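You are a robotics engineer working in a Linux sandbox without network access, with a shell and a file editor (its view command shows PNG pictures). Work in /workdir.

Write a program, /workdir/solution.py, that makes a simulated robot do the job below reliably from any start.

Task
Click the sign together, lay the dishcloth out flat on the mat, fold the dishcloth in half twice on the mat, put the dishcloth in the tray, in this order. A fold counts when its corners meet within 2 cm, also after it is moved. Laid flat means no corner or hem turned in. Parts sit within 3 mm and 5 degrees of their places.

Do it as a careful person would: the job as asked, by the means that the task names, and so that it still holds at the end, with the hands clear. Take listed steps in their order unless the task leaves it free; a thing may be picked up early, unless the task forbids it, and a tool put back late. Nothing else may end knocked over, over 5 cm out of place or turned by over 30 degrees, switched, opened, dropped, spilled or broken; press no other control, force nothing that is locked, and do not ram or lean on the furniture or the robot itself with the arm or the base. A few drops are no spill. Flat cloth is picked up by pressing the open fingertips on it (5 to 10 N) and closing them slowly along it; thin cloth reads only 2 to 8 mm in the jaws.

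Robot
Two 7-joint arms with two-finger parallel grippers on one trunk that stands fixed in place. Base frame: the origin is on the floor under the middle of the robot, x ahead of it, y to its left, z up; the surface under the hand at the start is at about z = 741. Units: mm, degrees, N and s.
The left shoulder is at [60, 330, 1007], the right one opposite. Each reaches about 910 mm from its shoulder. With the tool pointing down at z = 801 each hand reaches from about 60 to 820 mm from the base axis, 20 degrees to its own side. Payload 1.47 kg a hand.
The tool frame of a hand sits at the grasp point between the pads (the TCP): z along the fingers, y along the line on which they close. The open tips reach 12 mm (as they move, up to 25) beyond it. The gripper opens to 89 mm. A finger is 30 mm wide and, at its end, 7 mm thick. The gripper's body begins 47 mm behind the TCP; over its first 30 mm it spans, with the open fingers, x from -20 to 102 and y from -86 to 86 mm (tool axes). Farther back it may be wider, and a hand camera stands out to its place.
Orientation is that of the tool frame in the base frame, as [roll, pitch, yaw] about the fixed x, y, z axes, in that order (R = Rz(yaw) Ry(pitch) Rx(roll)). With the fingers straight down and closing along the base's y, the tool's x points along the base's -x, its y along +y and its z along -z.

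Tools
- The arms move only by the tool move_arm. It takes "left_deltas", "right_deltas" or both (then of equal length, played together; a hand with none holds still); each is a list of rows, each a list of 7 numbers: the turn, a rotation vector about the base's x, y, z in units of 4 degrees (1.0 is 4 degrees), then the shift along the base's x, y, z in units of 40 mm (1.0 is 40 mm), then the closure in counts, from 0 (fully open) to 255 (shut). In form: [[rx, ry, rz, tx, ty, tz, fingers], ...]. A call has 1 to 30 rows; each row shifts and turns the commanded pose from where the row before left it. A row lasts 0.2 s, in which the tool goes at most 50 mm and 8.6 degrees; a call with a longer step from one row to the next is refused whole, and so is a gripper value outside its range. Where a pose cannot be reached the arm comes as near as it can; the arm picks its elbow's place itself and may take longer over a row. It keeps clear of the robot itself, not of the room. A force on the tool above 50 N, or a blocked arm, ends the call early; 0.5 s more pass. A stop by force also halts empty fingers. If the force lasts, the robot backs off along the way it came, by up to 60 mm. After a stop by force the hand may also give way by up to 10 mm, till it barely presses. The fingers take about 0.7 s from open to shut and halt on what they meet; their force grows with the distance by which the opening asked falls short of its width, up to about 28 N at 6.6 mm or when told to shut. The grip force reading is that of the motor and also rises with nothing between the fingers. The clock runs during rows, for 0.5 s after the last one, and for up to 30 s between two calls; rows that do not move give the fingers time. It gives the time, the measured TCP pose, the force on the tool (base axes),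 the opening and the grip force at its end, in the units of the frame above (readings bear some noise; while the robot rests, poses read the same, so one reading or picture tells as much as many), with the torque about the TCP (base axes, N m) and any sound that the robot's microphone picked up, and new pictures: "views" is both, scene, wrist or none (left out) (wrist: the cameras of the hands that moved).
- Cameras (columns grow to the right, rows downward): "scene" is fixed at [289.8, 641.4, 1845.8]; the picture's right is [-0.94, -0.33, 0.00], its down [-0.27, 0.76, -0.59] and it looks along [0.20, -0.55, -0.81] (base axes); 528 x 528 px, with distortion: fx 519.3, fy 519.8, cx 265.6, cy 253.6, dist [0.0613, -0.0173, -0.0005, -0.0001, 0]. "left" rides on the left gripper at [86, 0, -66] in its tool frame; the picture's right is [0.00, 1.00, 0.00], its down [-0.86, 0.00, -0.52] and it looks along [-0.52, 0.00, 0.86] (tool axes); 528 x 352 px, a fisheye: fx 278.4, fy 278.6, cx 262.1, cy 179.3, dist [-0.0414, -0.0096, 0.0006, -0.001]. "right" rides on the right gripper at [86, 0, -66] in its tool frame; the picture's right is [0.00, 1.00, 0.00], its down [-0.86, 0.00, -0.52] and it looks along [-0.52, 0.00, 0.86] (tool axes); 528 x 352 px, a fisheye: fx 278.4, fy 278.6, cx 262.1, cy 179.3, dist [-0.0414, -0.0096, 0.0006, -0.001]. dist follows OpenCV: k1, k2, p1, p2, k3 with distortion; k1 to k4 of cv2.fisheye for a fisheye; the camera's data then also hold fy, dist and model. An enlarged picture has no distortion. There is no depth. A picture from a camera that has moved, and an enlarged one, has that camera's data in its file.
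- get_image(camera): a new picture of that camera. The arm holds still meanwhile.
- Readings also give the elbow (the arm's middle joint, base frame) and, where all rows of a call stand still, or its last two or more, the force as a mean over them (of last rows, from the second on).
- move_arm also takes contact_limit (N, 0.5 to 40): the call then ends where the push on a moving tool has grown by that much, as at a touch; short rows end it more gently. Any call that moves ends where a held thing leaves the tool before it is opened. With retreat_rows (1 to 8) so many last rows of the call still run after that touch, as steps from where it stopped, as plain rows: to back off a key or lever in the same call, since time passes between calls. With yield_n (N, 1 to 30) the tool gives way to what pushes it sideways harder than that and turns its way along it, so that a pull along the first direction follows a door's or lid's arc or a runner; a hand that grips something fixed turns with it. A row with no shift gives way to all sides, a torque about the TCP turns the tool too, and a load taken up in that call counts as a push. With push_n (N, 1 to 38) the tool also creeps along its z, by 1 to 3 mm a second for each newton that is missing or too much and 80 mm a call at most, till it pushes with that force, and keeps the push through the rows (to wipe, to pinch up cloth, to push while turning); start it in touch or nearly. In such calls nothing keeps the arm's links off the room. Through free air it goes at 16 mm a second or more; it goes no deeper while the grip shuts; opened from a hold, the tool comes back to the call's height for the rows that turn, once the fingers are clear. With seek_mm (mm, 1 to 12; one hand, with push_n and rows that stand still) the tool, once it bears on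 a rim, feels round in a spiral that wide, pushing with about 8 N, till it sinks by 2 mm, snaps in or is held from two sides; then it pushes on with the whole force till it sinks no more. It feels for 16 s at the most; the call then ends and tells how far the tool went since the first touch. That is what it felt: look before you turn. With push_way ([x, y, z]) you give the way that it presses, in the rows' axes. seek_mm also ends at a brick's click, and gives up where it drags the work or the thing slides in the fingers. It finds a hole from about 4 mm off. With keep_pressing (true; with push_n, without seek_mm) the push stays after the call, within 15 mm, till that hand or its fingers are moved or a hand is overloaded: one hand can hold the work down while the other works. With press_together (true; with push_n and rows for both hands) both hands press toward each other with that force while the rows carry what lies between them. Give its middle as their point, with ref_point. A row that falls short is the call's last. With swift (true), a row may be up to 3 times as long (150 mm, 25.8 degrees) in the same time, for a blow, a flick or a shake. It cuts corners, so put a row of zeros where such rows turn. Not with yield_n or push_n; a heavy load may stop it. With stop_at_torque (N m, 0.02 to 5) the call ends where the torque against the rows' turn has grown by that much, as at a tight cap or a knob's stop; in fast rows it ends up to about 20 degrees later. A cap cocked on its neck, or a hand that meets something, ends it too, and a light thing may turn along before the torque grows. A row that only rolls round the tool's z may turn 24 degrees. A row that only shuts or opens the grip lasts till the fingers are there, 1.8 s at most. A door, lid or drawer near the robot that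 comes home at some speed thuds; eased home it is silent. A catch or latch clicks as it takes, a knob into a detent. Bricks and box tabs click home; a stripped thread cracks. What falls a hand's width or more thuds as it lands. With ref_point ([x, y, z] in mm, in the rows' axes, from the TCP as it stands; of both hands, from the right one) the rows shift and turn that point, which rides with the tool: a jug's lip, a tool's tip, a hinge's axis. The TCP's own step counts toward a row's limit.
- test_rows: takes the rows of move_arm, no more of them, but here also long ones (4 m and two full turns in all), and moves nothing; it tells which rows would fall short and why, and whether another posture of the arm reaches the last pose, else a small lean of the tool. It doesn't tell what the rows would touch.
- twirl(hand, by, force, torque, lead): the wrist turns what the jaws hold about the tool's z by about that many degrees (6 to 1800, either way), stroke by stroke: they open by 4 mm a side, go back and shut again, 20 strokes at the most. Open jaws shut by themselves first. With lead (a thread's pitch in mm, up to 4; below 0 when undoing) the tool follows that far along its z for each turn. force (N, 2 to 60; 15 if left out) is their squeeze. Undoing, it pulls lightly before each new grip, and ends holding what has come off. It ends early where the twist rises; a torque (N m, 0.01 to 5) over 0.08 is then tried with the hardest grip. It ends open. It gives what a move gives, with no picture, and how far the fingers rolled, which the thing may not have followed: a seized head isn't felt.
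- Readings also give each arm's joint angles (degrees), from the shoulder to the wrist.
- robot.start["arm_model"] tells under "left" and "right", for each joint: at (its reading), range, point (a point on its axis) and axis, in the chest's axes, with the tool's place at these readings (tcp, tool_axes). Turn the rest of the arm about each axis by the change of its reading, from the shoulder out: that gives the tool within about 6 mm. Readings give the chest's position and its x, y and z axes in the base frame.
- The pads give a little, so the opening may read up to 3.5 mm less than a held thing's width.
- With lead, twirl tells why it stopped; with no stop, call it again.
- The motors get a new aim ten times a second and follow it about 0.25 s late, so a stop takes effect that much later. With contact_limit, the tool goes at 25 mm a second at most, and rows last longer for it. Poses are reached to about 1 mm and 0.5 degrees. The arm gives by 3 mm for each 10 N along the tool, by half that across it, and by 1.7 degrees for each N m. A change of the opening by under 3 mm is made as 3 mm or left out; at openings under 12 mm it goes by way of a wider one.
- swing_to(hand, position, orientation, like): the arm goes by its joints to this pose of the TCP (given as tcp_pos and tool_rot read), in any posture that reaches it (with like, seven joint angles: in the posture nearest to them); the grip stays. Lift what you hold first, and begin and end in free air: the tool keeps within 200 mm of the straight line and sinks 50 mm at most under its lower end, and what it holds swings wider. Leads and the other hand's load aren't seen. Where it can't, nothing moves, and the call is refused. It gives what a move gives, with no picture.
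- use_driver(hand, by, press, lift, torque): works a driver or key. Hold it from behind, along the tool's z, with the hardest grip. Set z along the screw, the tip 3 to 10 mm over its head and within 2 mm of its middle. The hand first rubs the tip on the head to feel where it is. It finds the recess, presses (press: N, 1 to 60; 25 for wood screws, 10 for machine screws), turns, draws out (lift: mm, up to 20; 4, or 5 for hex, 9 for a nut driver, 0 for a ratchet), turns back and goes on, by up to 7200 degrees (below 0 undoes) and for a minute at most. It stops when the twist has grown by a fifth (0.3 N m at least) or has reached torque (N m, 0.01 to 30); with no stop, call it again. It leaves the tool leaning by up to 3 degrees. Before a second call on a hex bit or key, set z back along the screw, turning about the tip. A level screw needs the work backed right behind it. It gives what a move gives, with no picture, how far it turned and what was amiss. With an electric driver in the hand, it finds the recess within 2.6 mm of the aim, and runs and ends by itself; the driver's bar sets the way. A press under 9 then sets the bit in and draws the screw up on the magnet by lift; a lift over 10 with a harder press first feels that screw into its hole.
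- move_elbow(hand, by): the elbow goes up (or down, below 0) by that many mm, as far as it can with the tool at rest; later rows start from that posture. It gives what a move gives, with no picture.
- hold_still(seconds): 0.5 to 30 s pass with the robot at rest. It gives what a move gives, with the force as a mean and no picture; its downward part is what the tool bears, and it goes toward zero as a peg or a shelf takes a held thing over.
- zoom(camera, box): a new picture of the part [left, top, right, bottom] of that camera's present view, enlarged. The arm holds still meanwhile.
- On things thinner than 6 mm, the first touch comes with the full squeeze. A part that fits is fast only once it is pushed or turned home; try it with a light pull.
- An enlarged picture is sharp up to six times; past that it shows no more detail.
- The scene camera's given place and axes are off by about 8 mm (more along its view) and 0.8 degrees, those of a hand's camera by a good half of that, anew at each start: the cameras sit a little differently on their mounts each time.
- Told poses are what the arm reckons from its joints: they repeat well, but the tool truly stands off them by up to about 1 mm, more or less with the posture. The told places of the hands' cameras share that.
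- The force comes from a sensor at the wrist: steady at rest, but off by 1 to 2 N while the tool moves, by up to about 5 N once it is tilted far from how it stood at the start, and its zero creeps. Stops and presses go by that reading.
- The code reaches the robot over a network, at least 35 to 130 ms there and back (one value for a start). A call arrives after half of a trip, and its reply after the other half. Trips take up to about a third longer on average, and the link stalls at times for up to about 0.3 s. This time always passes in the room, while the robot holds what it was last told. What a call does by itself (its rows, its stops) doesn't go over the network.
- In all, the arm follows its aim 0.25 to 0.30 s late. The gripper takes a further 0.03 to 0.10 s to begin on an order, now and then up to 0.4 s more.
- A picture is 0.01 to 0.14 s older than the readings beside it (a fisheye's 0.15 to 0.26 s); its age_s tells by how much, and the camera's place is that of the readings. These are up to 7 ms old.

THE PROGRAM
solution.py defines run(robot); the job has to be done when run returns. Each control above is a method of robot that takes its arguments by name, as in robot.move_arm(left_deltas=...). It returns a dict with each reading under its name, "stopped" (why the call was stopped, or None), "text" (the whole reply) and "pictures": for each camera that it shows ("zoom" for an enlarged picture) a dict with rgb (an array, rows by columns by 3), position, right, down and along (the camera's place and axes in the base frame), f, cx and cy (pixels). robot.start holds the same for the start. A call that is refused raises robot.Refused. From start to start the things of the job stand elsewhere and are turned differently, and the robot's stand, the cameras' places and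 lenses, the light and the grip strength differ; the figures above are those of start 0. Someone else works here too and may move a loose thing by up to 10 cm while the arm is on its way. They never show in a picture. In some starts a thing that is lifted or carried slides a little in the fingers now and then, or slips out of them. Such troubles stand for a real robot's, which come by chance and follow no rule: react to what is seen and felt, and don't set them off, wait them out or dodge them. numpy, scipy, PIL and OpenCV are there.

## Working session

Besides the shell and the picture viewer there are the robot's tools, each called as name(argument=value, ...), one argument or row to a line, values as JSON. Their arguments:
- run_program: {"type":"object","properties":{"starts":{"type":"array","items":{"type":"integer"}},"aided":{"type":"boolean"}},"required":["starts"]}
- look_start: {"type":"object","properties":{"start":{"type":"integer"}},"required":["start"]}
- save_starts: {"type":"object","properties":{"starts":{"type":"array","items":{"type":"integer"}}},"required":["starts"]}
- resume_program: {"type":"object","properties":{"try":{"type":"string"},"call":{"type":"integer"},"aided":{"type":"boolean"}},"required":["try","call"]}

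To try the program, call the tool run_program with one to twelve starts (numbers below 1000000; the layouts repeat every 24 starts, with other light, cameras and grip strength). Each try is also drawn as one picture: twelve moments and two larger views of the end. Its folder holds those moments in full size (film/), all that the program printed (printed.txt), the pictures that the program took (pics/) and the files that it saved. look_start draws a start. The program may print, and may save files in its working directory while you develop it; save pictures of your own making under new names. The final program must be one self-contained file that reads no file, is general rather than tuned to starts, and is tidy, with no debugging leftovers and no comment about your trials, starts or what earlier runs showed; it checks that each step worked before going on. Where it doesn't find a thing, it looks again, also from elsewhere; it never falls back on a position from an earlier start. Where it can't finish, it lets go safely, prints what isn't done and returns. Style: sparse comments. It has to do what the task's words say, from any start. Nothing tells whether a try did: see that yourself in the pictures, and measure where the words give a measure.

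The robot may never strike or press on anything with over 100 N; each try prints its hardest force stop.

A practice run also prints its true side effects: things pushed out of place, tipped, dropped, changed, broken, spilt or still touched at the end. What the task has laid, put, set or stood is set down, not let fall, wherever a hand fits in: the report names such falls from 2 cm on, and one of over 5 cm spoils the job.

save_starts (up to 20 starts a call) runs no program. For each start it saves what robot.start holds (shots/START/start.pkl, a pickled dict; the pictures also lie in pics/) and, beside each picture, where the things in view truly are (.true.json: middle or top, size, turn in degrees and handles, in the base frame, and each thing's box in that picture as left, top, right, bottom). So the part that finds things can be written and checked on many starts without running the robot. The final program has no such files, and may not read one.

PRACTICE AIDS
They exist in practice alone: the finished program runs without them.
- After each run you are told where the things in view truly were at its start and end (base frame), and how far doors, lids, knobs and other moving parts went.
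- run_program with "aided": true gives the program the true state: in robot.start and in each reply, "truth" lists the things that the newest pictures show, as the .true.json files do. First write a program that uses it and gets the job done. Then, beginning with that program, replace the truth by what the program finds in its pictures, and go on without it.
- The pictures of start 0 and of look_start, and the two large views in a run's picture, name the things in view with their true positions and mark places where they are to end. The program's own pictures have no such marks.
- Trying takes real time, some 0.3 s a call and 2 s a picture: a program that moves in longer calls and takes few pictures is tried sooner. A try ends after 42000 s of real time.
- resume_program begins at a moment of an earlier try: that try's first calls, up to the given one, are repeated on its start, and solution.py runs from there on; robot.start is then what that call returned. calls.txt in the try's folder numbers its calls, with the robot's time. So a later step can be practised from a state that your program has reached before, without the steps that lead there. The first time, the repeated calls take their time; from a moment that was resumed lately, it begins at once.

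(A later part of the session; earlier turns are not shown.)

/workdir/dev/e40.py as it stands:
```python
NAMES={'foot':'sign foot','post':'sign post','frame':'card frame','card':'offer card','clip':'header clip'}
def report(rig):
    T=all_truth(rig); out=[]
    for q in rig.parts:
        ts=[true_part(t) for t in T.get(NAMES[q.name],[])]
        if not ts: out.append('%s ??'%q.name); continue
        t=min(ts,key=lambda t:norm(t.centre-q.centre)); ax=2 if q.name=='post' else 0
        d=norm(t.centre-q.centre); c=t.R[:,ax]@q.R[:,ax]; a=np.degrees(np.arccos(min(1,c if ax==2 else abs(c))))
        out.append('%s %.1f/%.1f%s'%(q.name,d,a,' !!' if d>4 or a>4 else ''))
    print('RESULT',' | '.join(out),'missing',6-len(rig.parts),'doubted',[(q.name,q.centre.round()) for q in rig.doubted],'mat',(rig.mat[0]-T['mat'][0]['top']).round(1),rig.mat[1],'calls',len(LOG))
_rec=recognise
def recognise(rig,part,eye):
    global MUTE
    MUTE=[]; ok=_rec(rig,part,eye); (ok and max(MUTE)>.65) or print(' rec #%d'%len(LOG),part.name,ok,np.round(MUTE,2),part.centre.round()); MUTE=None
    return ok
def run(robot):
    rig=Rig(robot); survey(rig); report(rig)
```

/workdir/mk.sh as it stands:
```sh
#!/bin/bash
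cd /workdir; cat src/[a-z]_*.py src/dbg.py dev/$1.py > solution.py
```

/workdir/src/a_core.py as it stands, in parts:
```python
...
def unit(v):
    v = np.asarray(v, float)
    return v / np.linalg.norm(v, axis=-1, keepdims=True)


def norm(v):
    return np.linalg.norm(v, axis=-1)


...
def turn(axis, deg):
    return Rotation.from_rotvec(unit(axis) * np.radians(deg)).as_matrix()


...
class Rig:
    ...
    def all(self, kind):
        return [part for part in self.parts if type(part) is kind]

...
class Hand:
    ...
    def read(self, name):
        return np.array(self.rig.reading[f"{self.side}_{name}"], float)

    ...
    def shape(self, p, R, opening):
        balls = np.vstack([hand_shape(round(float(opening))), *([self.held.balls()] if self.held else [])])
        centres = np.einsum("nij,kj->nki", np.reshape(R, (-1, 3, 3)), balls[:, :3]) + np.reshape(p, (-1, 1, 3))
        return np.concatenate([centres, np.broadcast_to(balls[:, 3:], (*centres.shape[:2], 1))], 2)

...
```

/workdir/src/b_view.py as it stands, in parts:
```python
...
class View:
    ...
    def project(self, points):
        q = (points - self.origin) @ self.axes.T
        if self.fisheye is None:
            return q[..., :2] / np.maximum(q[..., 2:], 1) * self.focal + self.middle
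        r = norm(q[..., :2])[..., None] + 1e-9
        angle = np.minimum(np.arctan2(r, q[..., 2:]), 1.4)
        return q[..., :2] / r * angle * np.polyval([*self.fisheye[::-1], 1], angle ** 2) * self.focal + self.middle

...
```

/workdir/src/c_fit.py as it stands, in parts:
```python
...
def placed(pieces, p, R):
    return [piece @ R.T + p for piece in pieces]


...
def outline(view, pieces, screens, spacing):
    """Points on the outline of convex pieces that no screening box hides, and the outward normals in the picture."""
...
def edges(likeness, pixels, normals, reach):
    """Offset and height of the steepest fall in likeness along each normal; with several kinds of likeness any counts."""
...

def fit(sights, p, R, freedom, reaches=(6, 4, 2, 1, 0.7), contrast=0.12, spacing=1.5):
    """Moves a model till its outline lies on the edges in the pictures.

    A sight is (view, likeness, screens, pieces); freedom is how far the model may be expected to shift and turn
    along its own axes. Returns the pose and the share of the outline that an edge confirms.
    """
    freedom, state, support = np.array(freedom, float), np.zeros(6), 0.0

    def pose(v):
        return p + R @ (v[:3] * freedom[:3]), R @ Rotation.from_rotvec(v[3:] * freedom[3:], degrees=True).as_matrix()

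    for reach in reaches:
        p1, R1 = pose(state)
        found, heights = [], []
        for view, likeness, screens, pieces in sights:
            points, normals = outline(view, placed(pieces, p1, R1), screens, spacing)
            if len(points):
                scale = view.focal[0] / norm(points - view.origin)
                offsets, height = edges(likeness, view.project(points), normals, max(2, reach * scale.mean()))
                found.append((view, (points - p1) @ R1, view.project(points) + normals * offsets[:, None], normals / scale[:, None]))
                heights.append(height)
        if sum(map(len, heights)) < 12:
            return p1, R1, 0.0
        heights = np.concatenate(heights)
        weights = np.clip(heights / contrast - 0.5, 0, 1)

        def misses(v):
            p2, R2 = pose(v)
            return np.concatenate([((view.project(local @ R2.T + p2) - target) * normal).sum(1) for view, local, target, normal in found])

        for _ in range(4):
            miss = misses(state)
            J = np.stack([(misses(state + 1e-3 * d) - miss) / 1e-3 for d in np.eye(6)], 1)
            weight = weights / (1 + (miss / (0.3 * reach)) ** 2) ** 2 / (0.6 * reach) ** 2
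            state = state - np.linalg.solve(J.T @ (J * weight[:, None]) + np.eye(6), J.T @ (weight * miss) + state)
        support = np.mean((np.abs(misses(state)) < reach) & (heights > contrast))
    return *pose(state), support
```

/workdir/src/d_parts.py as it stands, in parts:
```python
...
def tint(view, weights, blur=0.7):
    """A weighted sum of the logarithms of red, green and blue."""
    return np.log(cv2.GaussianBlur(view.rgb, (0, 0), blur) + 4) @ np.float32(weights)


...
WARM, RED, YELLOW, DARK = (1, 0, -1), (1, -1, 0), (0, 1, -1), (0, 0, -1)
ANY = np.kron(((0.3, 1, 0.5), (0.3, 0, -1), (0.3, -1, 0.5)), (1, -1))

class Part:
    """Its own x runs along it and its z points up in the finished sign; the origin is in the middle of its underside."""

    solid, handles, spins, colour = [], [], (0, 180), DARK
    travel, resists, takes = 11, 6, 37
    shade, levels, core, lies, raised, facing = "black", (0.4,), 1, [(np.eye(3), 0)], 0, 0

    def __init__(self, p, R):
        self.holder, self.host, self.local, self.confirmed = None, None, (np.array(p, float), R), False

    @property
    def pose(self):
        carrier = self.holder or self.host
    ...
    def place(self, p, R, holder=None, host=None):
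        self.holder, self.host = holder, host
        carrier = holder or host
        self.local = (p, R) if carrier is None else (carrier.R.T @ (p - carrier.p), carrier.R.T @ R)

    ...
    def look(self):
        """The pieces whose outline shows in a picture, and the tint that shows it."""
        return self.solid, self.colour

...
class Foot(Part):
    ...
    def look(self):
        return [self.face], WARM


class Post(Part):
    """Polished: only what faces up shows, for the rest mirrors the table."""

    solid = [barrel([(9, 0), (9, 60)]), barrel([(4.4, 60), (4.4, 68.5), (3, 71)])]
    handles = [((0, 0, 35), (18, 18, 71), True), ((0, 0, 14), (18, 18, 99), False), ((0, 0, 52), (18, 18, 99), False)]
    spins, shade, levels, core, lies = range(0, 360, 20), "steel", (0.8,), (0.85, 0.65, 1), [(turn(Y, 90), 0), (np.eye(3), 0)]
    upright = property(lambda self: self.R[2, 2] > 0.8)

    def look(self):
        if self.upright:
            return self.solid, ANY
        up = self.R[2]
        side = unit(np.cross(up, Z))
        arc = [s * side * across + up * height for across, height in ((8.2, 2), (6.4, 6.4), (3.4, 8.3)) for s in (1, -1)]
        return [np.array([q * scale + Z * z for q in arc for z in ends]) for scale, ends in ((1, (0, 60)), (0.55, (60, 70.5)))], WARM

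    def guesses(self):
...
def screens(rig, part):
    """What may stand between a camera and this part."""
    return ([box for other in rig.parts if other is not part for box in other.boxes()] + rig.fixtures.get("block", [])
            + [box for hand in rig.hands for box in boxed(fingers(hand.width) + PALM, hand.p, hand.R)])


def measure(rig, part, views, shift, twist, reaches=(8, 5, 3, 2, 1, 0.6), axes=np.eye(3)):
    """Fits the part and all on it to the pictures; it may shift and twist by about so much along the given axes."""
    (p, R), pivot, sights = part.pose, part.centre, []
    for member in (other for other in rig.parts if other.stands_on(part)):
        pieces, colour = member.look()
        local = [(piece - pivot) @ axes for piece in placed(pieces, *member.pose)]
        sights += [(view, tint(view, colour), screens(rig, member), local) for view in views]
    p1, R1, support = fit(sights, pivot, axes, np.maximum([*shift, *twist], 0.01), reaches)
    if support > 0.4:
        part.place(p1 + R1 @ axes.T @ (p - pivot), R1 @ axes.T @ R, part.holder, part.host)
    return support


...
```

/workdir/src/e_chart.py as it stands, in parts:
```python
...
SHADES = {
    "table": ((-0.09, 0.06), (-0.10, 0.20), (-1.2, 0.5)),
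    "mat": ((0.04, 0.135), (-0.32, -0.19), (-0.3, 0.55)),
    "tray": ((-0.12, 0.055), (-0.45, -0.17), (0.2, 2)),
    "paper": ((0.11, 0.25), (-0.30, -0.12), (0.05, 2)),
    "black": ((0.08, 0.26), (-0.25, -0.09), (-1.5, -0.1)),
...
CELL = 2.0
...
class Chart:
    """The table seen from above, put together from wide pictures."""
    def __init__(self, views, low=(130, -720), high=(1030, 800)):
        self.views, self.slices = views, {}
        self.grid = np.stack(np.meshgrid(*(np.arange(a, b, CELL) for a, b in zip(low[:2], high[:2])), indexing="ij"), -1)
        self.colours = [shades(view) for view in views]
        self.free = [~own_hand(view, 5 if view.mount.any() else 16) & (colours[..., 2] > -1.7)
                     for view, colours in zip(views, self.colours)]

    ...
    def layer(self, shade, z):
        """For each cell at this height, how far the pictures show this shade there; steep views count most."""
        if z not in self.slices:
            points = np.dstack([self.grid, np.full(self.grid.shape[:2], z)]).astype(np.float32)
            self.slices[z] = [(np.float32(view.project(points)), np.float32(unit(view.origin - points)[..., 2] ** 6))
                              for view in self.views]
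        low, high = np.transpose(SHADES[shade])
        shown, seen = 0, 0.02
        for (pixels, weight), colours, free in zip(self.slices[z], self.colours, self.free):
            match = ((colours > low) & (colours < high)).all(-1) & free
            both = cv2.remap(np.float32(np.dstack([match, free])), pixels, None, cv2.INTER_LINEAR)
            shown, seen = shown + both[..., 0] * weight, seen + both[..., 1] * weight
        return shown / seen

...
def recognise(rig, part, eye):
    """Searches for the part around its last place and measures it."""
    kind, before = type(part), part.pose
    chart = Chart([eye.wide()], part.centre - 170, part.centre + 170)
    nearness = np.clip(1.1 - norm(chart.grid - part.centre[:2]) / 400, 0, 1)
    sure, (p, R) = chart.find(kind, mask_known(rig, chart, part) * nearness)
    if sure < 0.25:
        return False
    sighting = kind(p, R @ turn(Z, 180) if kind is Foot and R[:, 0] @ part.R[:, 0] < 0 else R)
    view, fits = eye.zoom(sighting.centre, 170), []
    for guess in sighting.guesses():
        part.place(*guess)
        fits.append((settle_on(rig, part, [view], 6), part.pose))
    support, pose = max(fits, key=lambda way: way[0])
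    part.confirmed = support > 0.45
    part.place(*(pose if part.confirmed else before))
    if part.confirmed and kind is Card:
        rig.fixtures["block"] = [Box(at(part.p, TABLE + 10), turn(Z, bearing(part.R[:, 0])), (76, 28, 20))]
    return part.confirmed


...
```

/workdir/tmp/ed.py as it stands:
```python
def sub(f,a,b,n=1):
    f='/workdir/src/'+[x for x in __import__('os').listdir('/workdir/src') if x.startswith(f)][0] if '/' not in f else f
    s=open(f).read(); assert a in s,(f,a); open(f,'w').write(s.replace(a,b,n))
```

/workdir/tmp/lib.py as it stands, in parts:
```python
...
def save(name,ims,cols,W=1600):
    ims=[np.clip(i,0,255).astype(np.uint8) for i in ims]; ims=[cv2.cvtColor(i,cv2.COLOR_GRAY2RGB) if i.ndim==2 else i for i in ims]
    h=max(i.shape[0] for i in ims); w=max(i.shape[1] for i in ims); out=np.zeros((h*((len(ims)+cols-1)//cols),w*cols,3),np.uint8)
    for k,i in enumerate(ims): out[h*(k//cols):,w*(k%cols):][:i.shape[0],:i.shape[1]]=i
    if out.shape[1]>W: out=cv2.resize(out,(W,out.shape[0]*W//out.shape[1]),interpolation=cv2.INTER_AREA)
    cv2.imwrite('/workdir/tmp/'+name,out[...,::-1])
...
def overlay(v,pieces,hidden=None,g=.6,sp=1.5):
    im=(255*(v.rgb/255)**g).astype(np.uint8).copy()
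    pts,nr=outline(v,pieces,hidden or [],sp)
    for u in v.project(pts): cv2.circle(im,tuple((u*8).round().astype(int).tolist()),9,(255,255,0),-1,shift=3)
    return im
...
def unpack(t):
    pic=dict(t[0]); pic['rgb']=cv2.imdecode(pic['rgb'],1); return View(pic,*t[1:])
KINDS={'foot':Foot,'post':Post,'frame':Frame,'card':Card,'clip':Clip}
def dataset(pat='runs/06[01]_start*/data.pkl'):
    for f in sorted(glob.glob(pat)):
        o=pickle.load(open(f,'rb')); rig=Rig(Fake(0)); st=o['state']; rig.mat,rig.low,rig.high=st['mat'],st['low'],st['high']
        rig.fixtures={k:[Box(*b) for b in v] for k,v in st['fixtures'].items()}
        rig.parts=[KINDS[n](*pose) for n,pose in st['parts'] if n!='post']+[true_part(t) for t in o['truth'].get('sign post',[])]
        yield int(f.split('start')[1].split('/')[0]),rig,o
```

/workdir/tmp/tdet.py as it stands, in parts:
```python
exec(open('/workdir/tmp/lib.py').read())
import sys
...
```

```bash
cd /workdir && python3 - <<'EOF'
exec(open('/workdir/tmp/ed.py').read())
sub('e_','self.views, self.slices = views, {}','self.views = views')
sub('e_','''        if z not in self.slices:
            points = np.dstack([self.grid, np.full(self.grid.shape[:2], z)]).astype(np.float32)
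            self.slices[z] = [(np.float32(view.project(points)), np.float32(unit(view.origin - points)[..., 2] ** 6))
                              for view in self.views]
        low, high = np.transpose(SHADES[shade])
        shown, seen = 0, 0.02
        for (pixels, weight), colours, free in zip(self.slices[z], self.colours, self.free):
''','''        coarse = cv2.resize(self.grid, None, fx=0.25, fy=0.25)
        points = np.dstack([coarse, np.full(coarse.shape[:2], z)])
        low, high = np.transpose(SHADES[shade])
        shown, seen = 0, 0.02
        for view, colours, free in zip(self.views, self.colours, self.free):
            pixels, weight = (cv2.resize(np.float32(values), self.grid.shape[1::-1])
                              for values in (view.project(points), unit(view.origin - points)[..., 2] ** 6))
''')
sub('e_','np.arange(a, b, CELL) for a, b','np.arange(a, a + (b - a) // (4 * CELL) * 4 * CELL - 1, CELL) for a, b')
sub('c_','''        support = np.mean(''','''        if reach >= 1:
            support = np.mean(''')
sub('d_','((8.2, 2), (6.4, 6.4), (3.4, 8.3))','((7.6, 3), (6.4, 6.4), (3.4, 8.3))')
EOF
cat > tmp/trec.py <<'EOF'
exec(open('/workdir/tmp/lib.py').read())
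measure=_measure
import sys
class FE:
    def __init__(s,d): s.d=d
    def wide(s): return unpack(s.d[2])
    def zoom(s,*a): return unpack(s.d[3])
_spot=Chart.spot; SC=[]; SU=[]
def spot(s,kind,R,al): r=_spot(s,kind,R,al); SC.append(r[0]); return r
Chart.spot=spot
_so=settle_on
def settle_on(*a): s=_so(*a); SU.append(s); return s
ims=[]; good=[]
for n,rig,o in dataset(sys.argv[2] if len(sys.argv)>2 else 'runs/06[01]_start*/data.pkl'):
    for d in o['data']:
        if d[0] not in sys.argv[1]: continue
        t=KINDS[d[0]](*d[1]); q=min(rig.all(type(t)) or [t],key=lambda q:norm(q.centre-t.centre)); keep=q.pose; q.place(t.p+(6,-6,0),t.R); SC.clear(); SU.clear()
        if q not in rig.parts: rig.parts.append(q)
        ok=recognise(rig,q,FE(d)); ax=2 if q.name=='post' else 0; c=t.R[:,ax]@q.R[:,ax]; e=norm(t.centre-q.centre); a=np.degrees(np.arccos(min(1,c if ax else abs(c))))
        if not ok or e>3 or a>3 or max(SU)<.6:
            print(n,d[0],ok,'%.1f/%.1f'%(e,a),np.round(SC,2),np.round(SU,2),t.centre.round()); v=unpack(d[3]); im=overlay(v,placed(q.look()[0],*q.pose)); cv2.putText(im,str(n),(3,30),0,1,(255,0,255),2); ims.append(im)
        else: good.append((*SC[:2],max(SU),sorted(SU)[0]))
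        q.place(*keep)
print(len(good),np.percentile(good,(0,10,50,100),axis=0))
if ims: save('a.png',ims[:24],6,1800)
EOF
python3 tmp/trec.py post
```

```text
25 post False 8.5/0.0 [0.37 0.42] [0.] [685. 221. 750.]
25 post False 8.5/0.0 [0.48 0.62] [0.] [685. 221. 750.]
25 post False 8.5/0.0 [0.55 0.63] [0.45] [685. 221. 750.]
25 post True 74.8/90.0 [0.64 0.69] [0.54] [765. 160. 749.]
25 post False 8.5/0.0 [0.73 0.77] [0.23] [765. 160. 749.]
26 post False 8.5/0.0 [0.11 0.14] [] [621. 190. 749.]
26 post False 8.5/0.0 [0.04 0.26] [0.] [621. 190. 749.]
26 post False 8.5/0.0 [0.13 0.39] [0.] [621. 190. 749.]
28 post True 29.0/90.0 [0.82 0.85] [0.63] [ 659. -328.  749.]
28 post True 28.9/90.0 [0.74 0.75] [0.7] [ 659. -328.  749.]
28 post True 0.9/179.9 [0.75 0.73] [0.48 0.59 0.63 0.44] [ 659. -328.  749.]
32 post False 8.5/0.0 [0.33 0.39] [0.29] [610. 261. 749.]
32 post False 8.5/0.0 [0.39 0.45] [0.] [610. 261. 749.]
32 post False 8.5/0.0 [0.55 0.5 ] [0. 0. 0. 0.] [610. 261. 749.]
33 post True 1.2/0.4 [0.91 0.83] [0.47 0.47 0.58 0.34] [ 740. -372.  749.]
35 post True 1.6/179.5 [0.9  0.78] [0.4  0.56 0.52 0.44] [615.  53. 750.]
35 post True 1.6/179.7 [0.86 0.74] [0.37 0.61 0.44 0.44] [615.  53. 750.]
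35 post True 1.8/179.7 [0.87 0.79] [0.35 0.52 0.48 0.4 ] [615.  53. 750.]
48 post False 8.5/0.0 [0.6  0.61] [0.] [ 685. -209.  749.]
48 post True 28.5/90.0 [0.67 0.68] [0.56] [ 685. -209.  749.]
48 post False 8.5/0.0 [0.72 0.76] [0.16] [ 670. -111.  749.]
48 post True 29.0/90.0 [0.78 0.79] [0.74] [ 670. -111.  749.]
48 post True 11.4/178.2 [0.77 0.68] [0.42 0.67 0.69 0.54] [ 670. -111.  749.]
51 post True 29.9/90.0 [0.75 0.8 ] [0.54] [ 663. -226.  749.]
51 post True 29.8/90.0 [0.72 0.77] [0.5] [ 663. -226.  749.]
53 post True 1.4/1.8 [0.82 0.8 ] [0.3  0.56 0.47 0.41] [ 738. -223.  749.]
55 post True 76.1/90.0 [0.54 0.82] [0.68] [597. -94. 749.]
55 post True 82.3/90.0 [0.53 0.78] [1.] [597. -94. 749.]
55 post True 75.9/90.0 [0.51 0.81] [0.51] [597. -94. 749.]
55 post True 0.3/90.0 [0.92 0.81] [0.96 0.96 0.77 0.69] [ 594. -156.  749.]
55 post True 0.8/88.9 [0.96 0.84] [0.99 0.99 0.81 0.69] [ 594. -156.  749.]
55 post True 0.8/89.9 [0.96 0.85] [0.97 0.98 0.8  0.69] [ 594. -156.  749.]
37 [[0.59 0.59 0.61 0.31]
 [0.75 0.71 0.65 0.41]
 [0.89 0.82 0.9  0.54]
 [0.95 0.87 0.97 0.79]]
```

View /workdir/tmp/a.png

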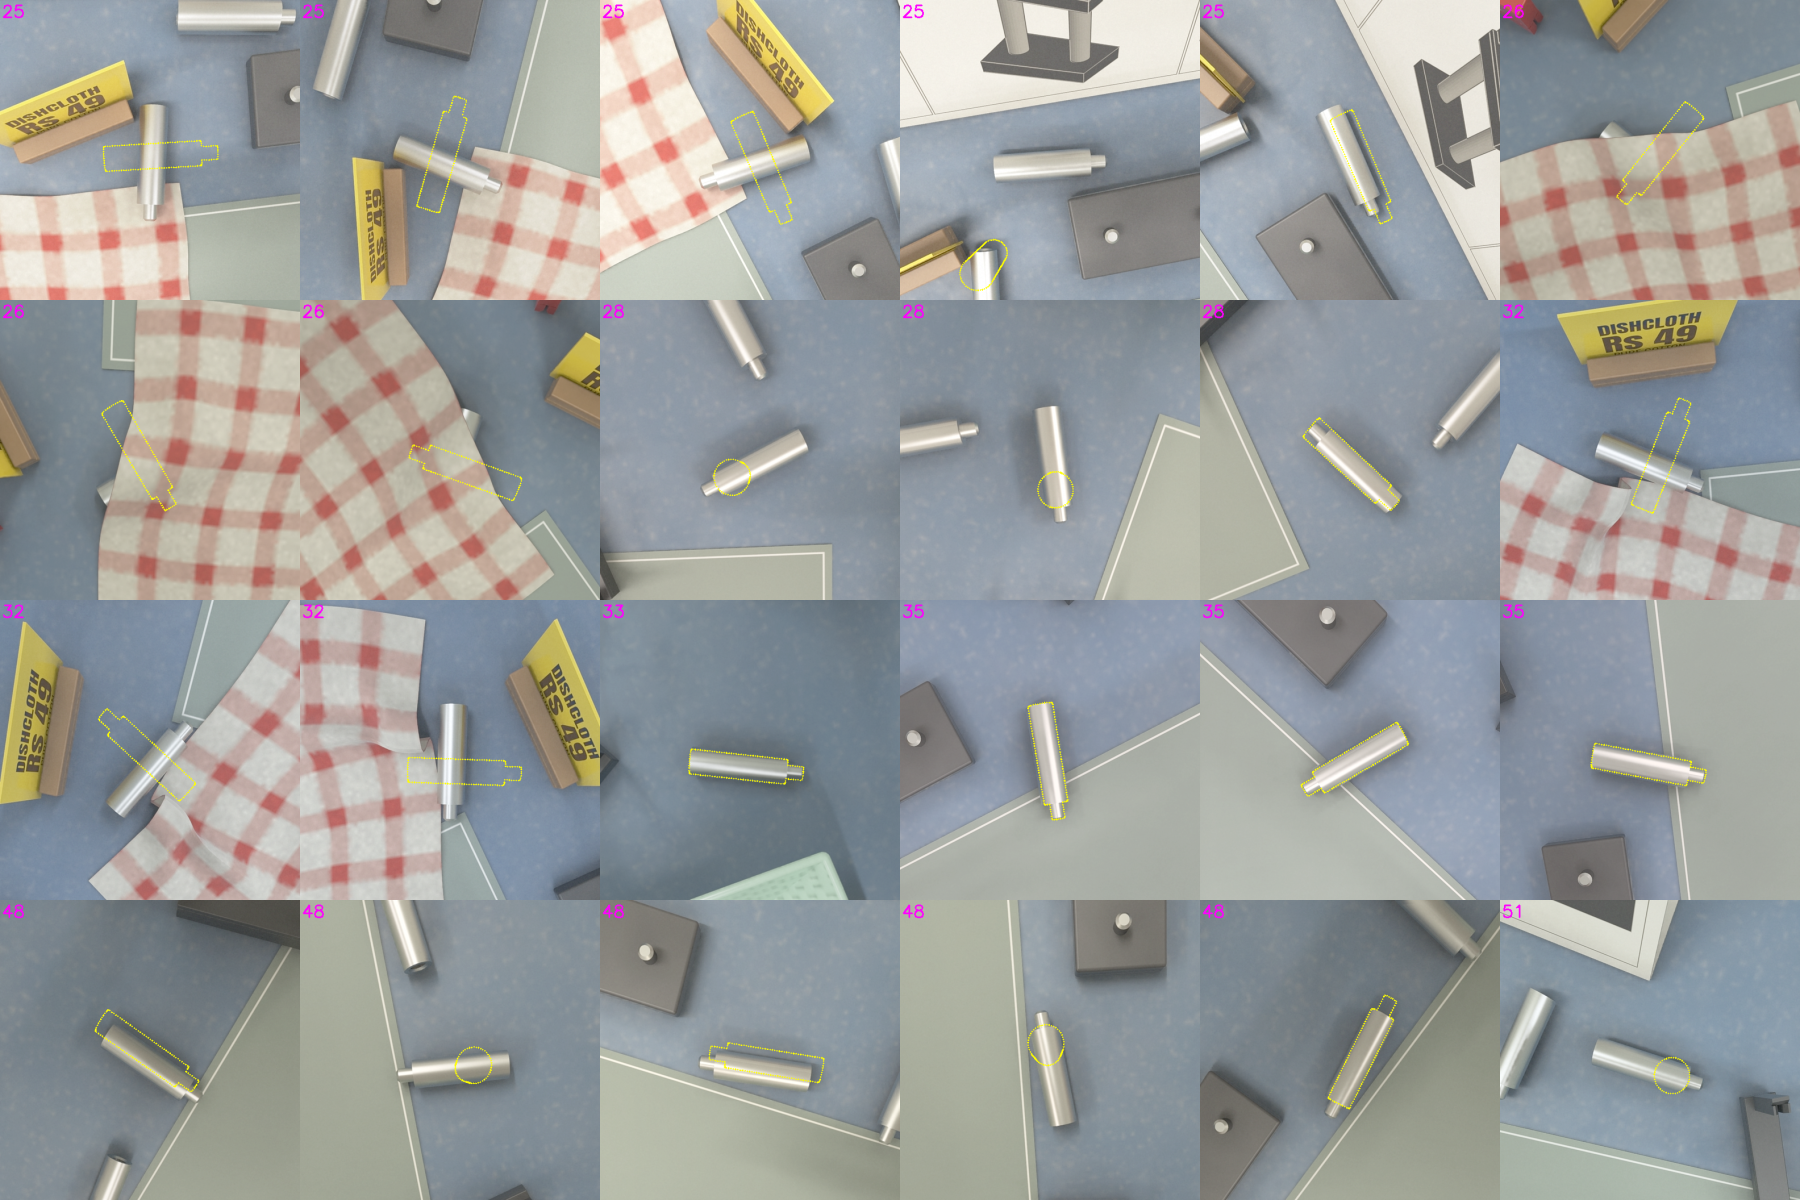

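```bash
cd /workdir && python3 - <<'EOF'
exec(open('/workdir/tmp/ed.py').read())
sub('d_','[(turn(Y, 90), 0), (np.eye(3), 0)]','[(turn(Y, 90), 0), (np.eye(3), 0.3)]')
sub('d_','(60, 70.5)))], WARM','(60, 70.5)))], HUE')
sub('d_','''ANY = np.kron''','''HUE = np.kron(((1.5, 0.75), (0, -1.5), (-1.5, 0.75)), (1, -1))
ANY = np.kron''')
s=open('/workdir/tmp/trec.py').read()
s=s.replace("if not ok or e>3 or a>3 or max(SU)<.6:","if q.name=='post': a=min(a,abs(a-90),abs(a-180)) if (n,round(t.centre[0])) in ((25,685),(32,610),(35,615),(55,594)) else a\n        if (n,round(t.centre[0])) in ((26,621),(55,597)): pass\n        elif not ok or e>3 or a>3 or max(SU)<.7 or (len(SU)==4 and abs(max(SU[:2])-max(SU[2:]))<.1):")
s=s.replace("ims=[]; good=[]","ims=[]; good=[]\nif len(sys.argv)>3: exec(sys.argv[3])").replace("q.place(t.p+(6,-6,0),t.R)","q.place(t.p+(6,-6,0),t.R)")
s=s.replace("good.append((*SC[:2],max(SU),sorted(SU)[0]))","good.append((*SC[:2],max(SU),abs(max(SU[:2])-max(SU[-2:]))))")
s=s.replace("        if q not in rig.parts","        if n==55 and q.name=='post': rig.parts=[k for k in rig.parts if round(k.centre[0])!=597]\n        if q not in rig.parts")
open('/workdir/tmp/trec.py','w').write(s)
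EOF
python3 tmp/trec.py post 'runs/060*/data.pkl' & python3 tmp/trec.py post 'runs/060*/data.pkl' 'HUE=np.c_[HUE,(.1,.1,.1)]' > tmp/o2.txt; wait; echo; cat tmp/o2.txt; ./mk.sh e41
```

```text
25 post False 8.5/0.0 [0.37 0.42] [0. 0. 0. 0.] [685. 221. 750.]
25 post False 8.5/0.0 [0.48 0.62] [0. 0. 0. 0.] [685. 221. 750.]
25 post True 1.4/5.3 [0.55 0.63] [0.53 0.77 0.58 0.53] [685. 221. 750.]
26 post True 0.7/0.3 [0.79 0.75] [0.63 0.63 0.7  0.71] [ 667. -189.  749.]
26 post True 0.7/0.5 [0.8  0.76] [0.64 0.5  0.71 0.71] [ 667. -189.  749.]
26 post True 0.3/0.3 [0.79 0.72] [0.31 0.54 0.64 0.29] [ 667. -189.  749.]
28 post True 0.9/179.9 [0.75 0.73] [0.48 0.6  0.63 0.46] [ 659. -328.  749.]
32 post False 8.5/0.0 [0.55 0.5 ] [0. 0. 0. 0.] [610. 261. 749.]
33 post True 1.0/0.4 [0.91 0.83] [0.49 0.49 0.59 0.36] [ 740. -372.  749.]
35 post True 0.1/1.6 [0.91 0.83] [0.6  0.67 0.66 0.76] [ 694. -169.  749.]
35 post True 1.6/0.5 [0.9  0.78] [0.44 0.6  0.58 0.48] [615.  53. 750.]
35 post True 1.6/0.0 [0.86 0.74] [0.38 0.62 0.46 0.46] [615.  53. 750.]
35 post True 11.7/0.3 [0.87 0.79] [0.38 0.56 0.57 0.45] [615.  53. 750.]
48 post True 5.8/0.1 [0.59 0.59] [0.34 0.49 0.43 0.33] [ 685. -209.  749.]
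48 post True 1.2/0.4 [0.6  0.61] [0.52 0.8  0.88 0.49] [ 685. -209.  749.]
48 post True 0.8/1.6 [0.67 0.68] [0.54 0.44 0.68 0.68] [ 685. -209.  749.]
48 post True 1.3/0.4 [0.77 0.68] [0.52 0.71 0.7  0.56] [ 670. -111.  749.]
53 post True 1.4/1.8 [0.82 0.8 ] [0.33 0.6  0.47 0.42] [ 738. -223.  749.]
58 post True 1.5/0.1 [0.91 0.86] [0.59 0.59 0.68 0.67] [676. -98. 750.]
44 [[0.33 0.39 0.71 0.11]
 [0.72 0.7  0.75 0.12]
 [0.85 0.81 0.95 0.16]
 [0.96 0.87 0.98 0.34]]

25 post False 8.5/0.0 [0.37 0.42] [0. 0. 0. 0.] [685. 221. 750.]
25 post False 8.5/0.0 [0.48 0.62] [0. 0. 0. 0.] [685. 221. 750.]
25 post True 1.4/5.3 [0.55 0.63] [0.54 0.76 0.57 0.54] [685. 221. 750.]
26 post True 0.8/0.3 [0.79 0.75] [0.66 0.66 0.75 0.75] [ 667. -189.  749.]
26 post True 0.3/0.3 [0.79 0.72] [0.35 0.58 0.7  0.45] [ 667. -189.  749.]
28 post True 0.7/180.0 [0.75 0.73] [0.48 0.6  0.63 0.46] [ 659. -328.  749.]
32 post False 8.5/0.0 [0.55 0.5 ] [0. 0. 0. 0.] [610. 261. 749.]
32 post True 1.3/0.4 [0.89 0.79] [0.34 0.61 0.37 0.42] [ 803. -183.  749.]
33 post True 1.0/0.5 [0.91 0.83] [0.5  0.5  0.61 0.41] [ 740. -372.  749.]
35 post True 0.3/0.2 [0.94 0.84] [0.79 0.79 0.87 0.87] [ 694. -169.  749.]
35 post True 1.5/0.5 [0.9  0.78] [0.45 0.63 0.6  0.52] [615.  53. 750.]
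35 post True 1.5/0.4 [0.86 0.74] [0.42 0.7  0.51 0.51] [615.  53. 750.]
35 post True 1.8/0.3 [0.87 0.79] [0.38 0.55 0.54 0.45] [615.  53. 750.]
48 post True 5.9/0.0 [0.59 0.59] [0.35 0.5  0.48 0.44] [ 685. -209.  749.]
48 post True 1.2/0.3 [0.6  0.61] [0.52 0.81 0.9  0.54] [ 685. -209.  749.]
48 post True 0.8/1.7 [0.67 0.68] [0.52 0.47 0.68 0.69] [ 685. -209.  749.]
48 post True 1.3/0.3 [0.77 0.68] [0.53 0.74 0.73 0.62] [ 670. -111.  749.]
51 post True 1.2/0.0 [0.9  0.82] [0.81 0.7  0.9  0.9 ] [ 663. -226.  749.]
53 post True 1.0/1.9 [0.78 0.77] [0.34 0.69 0.47 0.47] [ 738. -223.  749.]
53 post True 1.4/1.9 [0.82 0.8 ] [0.33 0.6  0.48 0.44] [ 738. -223.  749.]
43 [[0.33 0.39 0.74 0.1 ]
 [0.72 0.69 0.77 0.11]
 [0.83 0.81 0.94 0.15]
 [0.96 0.87 0.98 0.34]]
```

```bash
cd /workdir && rm -f tmp/a.png; python3 - <<'EOF'
exec(open('/workdir/tmp/lib.py').read())
measure=_measure; ims=[]
for n,rig,o in dataset():
    for k,d in enumerate(o['data']):
        if d[0]!='post' or n not in (28,33,53,35,48): continue
        t=Post(*d[1]); q=min(rig.all(Post),key=lambda q:norm(q.centre-t.centre)); v=unpack(d[3]); q.place(*t.pose)
        if (n,round(t.centre[0]))==(35,615): q.place(t.p+t.R[:,2]*71,turn(Z,180)@t.R)
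        s=settle_on(rig,q,[v],6)
        pts,nr=outline(v,placed(q.look()[0],*q.pose),screens(rig,q),1.5); off,h=edges(tint(v,HUE),v.project(pts),nr,5)
        print(n,k,'%.2f'%s,(q.centre-t.centre).round(1),'off',np.percentile(off,(10,50,90)).round(1),'h',np.percentile(h,(10,50,90)).round(2))
        if s<.85:
            im=(255*(v.rgb/255)**.7).astype(np.uint8); im=cv2.resize(im,None,fx=2,fy=2)
            for u,e in zip(v.project(pts),v.project(pts)+nr*off[:,None]): cv2.circle(im,tuple((u*2+.5).round().astype(int).tolist()),1,(255,255,0),-1); cv2.circle(im,tuple((e*2+.5).round().astype(int).tolist()),1,(255,0,0),-1)
            c=(v.project(q.centre)*2).astype(int); ims.append(im[c[1]-220:c[1]+220,c[0]-220:c[0]+220])
save('a.png',ims[:8],4,1800)
EOF
```

```text
28 0 0.98 [-0.4 -0.1 -0. ] off [-1.2 -0.2  0.2] h [0.24 0.29 0.36]
28 1 0.98 [-0.3 -0.2 -0. ] off [-1.7 -0.9  0. ] h [0.24 0.28 0.33]
28 2 0.97 [-0.3  0.5  0.1] off [-1.3  0.2  0.9] h [0.26 0.35 0.37]
28 3 0.98 [ 0.3  0.  -0. ] off [-1.9 -0.3  0.3] h [0.23 0.3  0.36]
28 4 0.97 [ 0.1 -0.   0.1] off [-1.1  0.2  0.4] h [0.24 0.32 0.39]
28 5 0.80 [ 0.3 -0.6  0. ] off [-3.1 -0.3  0.3] h [0.25 0.32 0.38]
33 0 0.98 [0.2 0.7 0.1] off [-1.6  0.2  0.5] h [0.26 0.32 0.37]
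33 1 0.97 [ 0.4  1.  -0. ] off [-2.  -0.6  0.3] h [0.23 0.27 0.32]
33 2 0.92 [ 0.2  0.9 -0. ] off [-2.4 -0.4  0.2] h [0.23 0.29 0.32]
33 3 0.90 [-0.5  0.5  0. ] off [-3.3 -0.6  0.4] h [0.23 0.28 0.34]
33 4 0.96 [-0.3  0.8  0. ] off [-1.8 -0.   0.2] h [0.24 0.31 0.35]
33 5 0.59 [-0.9  0.5  0. ] off [-4.7 -0.3  0.8] h [0.22 0.29 0.33]
35 0 0.66 [-0.6 -0.1 -0. ] off [-3.7 -0.5  0.4] h [0.21 0.3  0.33]
35 1 0.90 [-0.3 -0.1 -0. ] off [-2.8 -0.7  0.4] h [0.21 0.26 0.31]
35 2 0.93 [-0.1  0.  -0. ] off [-2.5 -0.3  0.3] h [0.24 0.29 0.33]
35 3 0.58 [ 0.9  1.  -0. ] off [-5.4 -0.5  0.8] h [0.04 0.24 0.34]
35 4 0.62 [ 0.7  0.8 -0. ] off [-4.1 -0.3  0.6] h [0.05 0.24 0.31]
35 5 0.56 [ 1.   1.2 -0. ] off [-4.8 -0.6  0.7] h [0.04 0.25 0.33]
48 0 0.69 [-1.3 -1.4  0. ] off [-3.9 -0.5  0.5] h [0.12 0.25 0.3 ]
48 1 0.88 [-1.1 -0.5  0. ] off [-1.4  0.   0.7] h [0.12 0.27 0.31]
48 2 0.63 [-0.6 -1.4  0. ] off [-4.1 -0.2  0.4] h [0.1  0.27 0.3 ]
48 3 0.97 [-1.8 -0.9  0.1] off [-1.1  0.3  1.6] h [0.27 0.3  0.33]
48 4 0.98 [-1.3 -0.5  0. ] off [-0.6  0.3  2.1] h [0.27 0.3  0.34]
48 5 0.71 [-1.2 -0.6  0. ] off [-0.8  0.3  3. ] h [0.24 0.31 0.36]
53 0 0.74 [ 0.  -1.1 -0. ] off [-3.6 -1.6  0.4] h [0.21 0.26 0.3 ]
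53 1 0.56 [ 0.7 -1.  -0. ] off [-4.5 -0.6  0.3] h [0.18 0.27 0.31]
53 2 0.97 [-0.1 -1.  -0.1] off [-1.7 -0.3 -0. ] h [0.22 0.27 0.33]
53 3 0.88 [ 0.6 -0.5  0. ] off [-3.  -1.2  0.2] h [0.21 0.23 0.31]
53 4 0.82 [ 0.9 -0.4 -0. ] off [-3.1 -0.9  0.4] h [0.21 0.28 0.32]
53 5 0.95 [ 0.6 -0.7  0.1] off [-2.   0.3  0.9] h [0.23 0.26 0.31]
```

```bash
cd /workdir && python3 - <<'EOF'
exec(open('/workdir/tmp/ed.py').read())
sub('c_','contrast=0.12, spacing=1.5):','slack=0.0, contrast=0.12, spacing=1.5):')
sub('c_','max(2, reach * scale.mean())','max(2, (reach + slack) * scale.mean())')
sub('c_','(miss / (0.3 * reach))','(miss / (0.3 * reach + 2 * slack))')
sub('c_','np.abs(misses(state)) < reach)','np.abs(misses(state)) < reach + slack)')
sub('c_','along its own axes. Returns','along its own axes, slack how far true edges may lie off it. Returns')
sub('d_','np.maximum([*shift, *twist], 0.01), reaches)','np.maximum([*shift, *twist], 0.01), reaches, part.slack)')
sub('d_','travel, resists, takes = 11, 6, 37','travel, resists, takes, slack = 11, 6, 37, 0')
sub('d_','''    upright = property(lambda self: self.R[2, 2] > 0.8)
''','''    upright = property(lambda self: self.R[2, 2] > 0.8)
    slack = property(lambda self: 0 if self.upright else 0.6)
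''')
sub('d_','((7.6, 3), (6.4, 6.4)','((7.4, 3), (6.4, 6.4)')
sub('d_','(1, -1))\nANY','(1, -1))\nANY')
sub('d_','HUE = np.kron(((1.5, 0.75), (0, -1.5), (-1.5, 0.75)), (1, -1))','HUE = np.c_[np.kron(((1.5, 0.75), (0, -1.5), (-1.5, 0.75)), (1, -1)), (0.1, 0.1, 0.1)]')
s=open('/workdir/tmp/trec.py').read()
s=s.replace("        if n==55 and","        if (n,round(t.centre[0])) in ((25,685),(32,610)): q.place(t.centre-turn(Z,90)@t.R[:,2]*35,turn(Z,90)@t.R)\n        if n==55 and")
open('/workdir/tmp/trec.py','w').write(s)
EOF
python3 tmp/trec.py post 'runs/060*/data.pkl' & python3 tmp/trec.py frameclip 'runs/060*/data.pkl'  > tmp/o2.txt; wait; echo; cat tmp/o2.txt; ./mk.sh e41
```

```text
25 post False 0.5/0.0 [0.38 0.43] [0. 0. 0. 0.] [685. 221. 750.]
25 post True 1.5/4.1 [0.48 0.62] [0.6  0.92 0.68 0.68] [685. 221. 750.]
25 post True 1.3/3.7 [0.55 0.64] [0.62 0.89 0.67 0.67] [685. 221. 750.]
32 post False 0.5/0.0 [0.58 0.5 ] [0. 0. 0. 0.] [610. 261. 749.]
35 post True 2.1/0.0 [0.9  0.78] [0.52 0.7  0.65 0.52] [615.  53. 750.]
35 post True 2.3/0.6 [0.87 0.79] [0.46 0.71 0.66 0.55] [615.  53. 750.]
48 post True 1.2/0.6 [0.67 0.68] [0.81 0.67 0.9  0.9 ] [ 685. -209.  749.]
56 [[0.34 0.38 0.74 0.1 ]
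 [0.72 0.69 0.82 0.16]
 [0.82 0.8  0.99 0.19]
 [0.96 0.87 1.   0.33]]

48 frame True 0.9/0.3 [0.81 0.63] [0.67 0.67 0.67] [ 678. -317.  768.]
21 [[0.77 0.45 0.7  0.  ]
 [0.79 0.45 0.74 0.  ]
 [0.86 0.48 1.   0.  ]
 [0.95 0.68 1.   0.13]]
```

```bash
cd /workdir && python3 - <<'EOF'
exec(open('/workdir/tmp/ed.py').read())
sub('e_','part.confirmed = support > 0.45','part.confirmed = support > (0.8 if kind is Post and sighting.upright else 0.55)')
EOF
sed -i "s/c=t.R\[:,ax\]@q.R\[:,ax\]; a=np.degrees(np.arccos(min(1,c if ax==2 else abs(c))))/c=t.R[:,ax]@q.R[:,ax]; a=np.degrees(np.arccos(min(1,c if ax==2 else abs(c))))/; s/out.append('%s %.1f\/%.1f%s'%(q.name,d,a,' !!' if d>4 or a>4 else ''))/(d>2.5 or a>3) and out.append('%s %.1f\/%.1f'%(q.name,d,a))/" dev/e40.py; ./mk.sh e41
```

```text
(no output)
```

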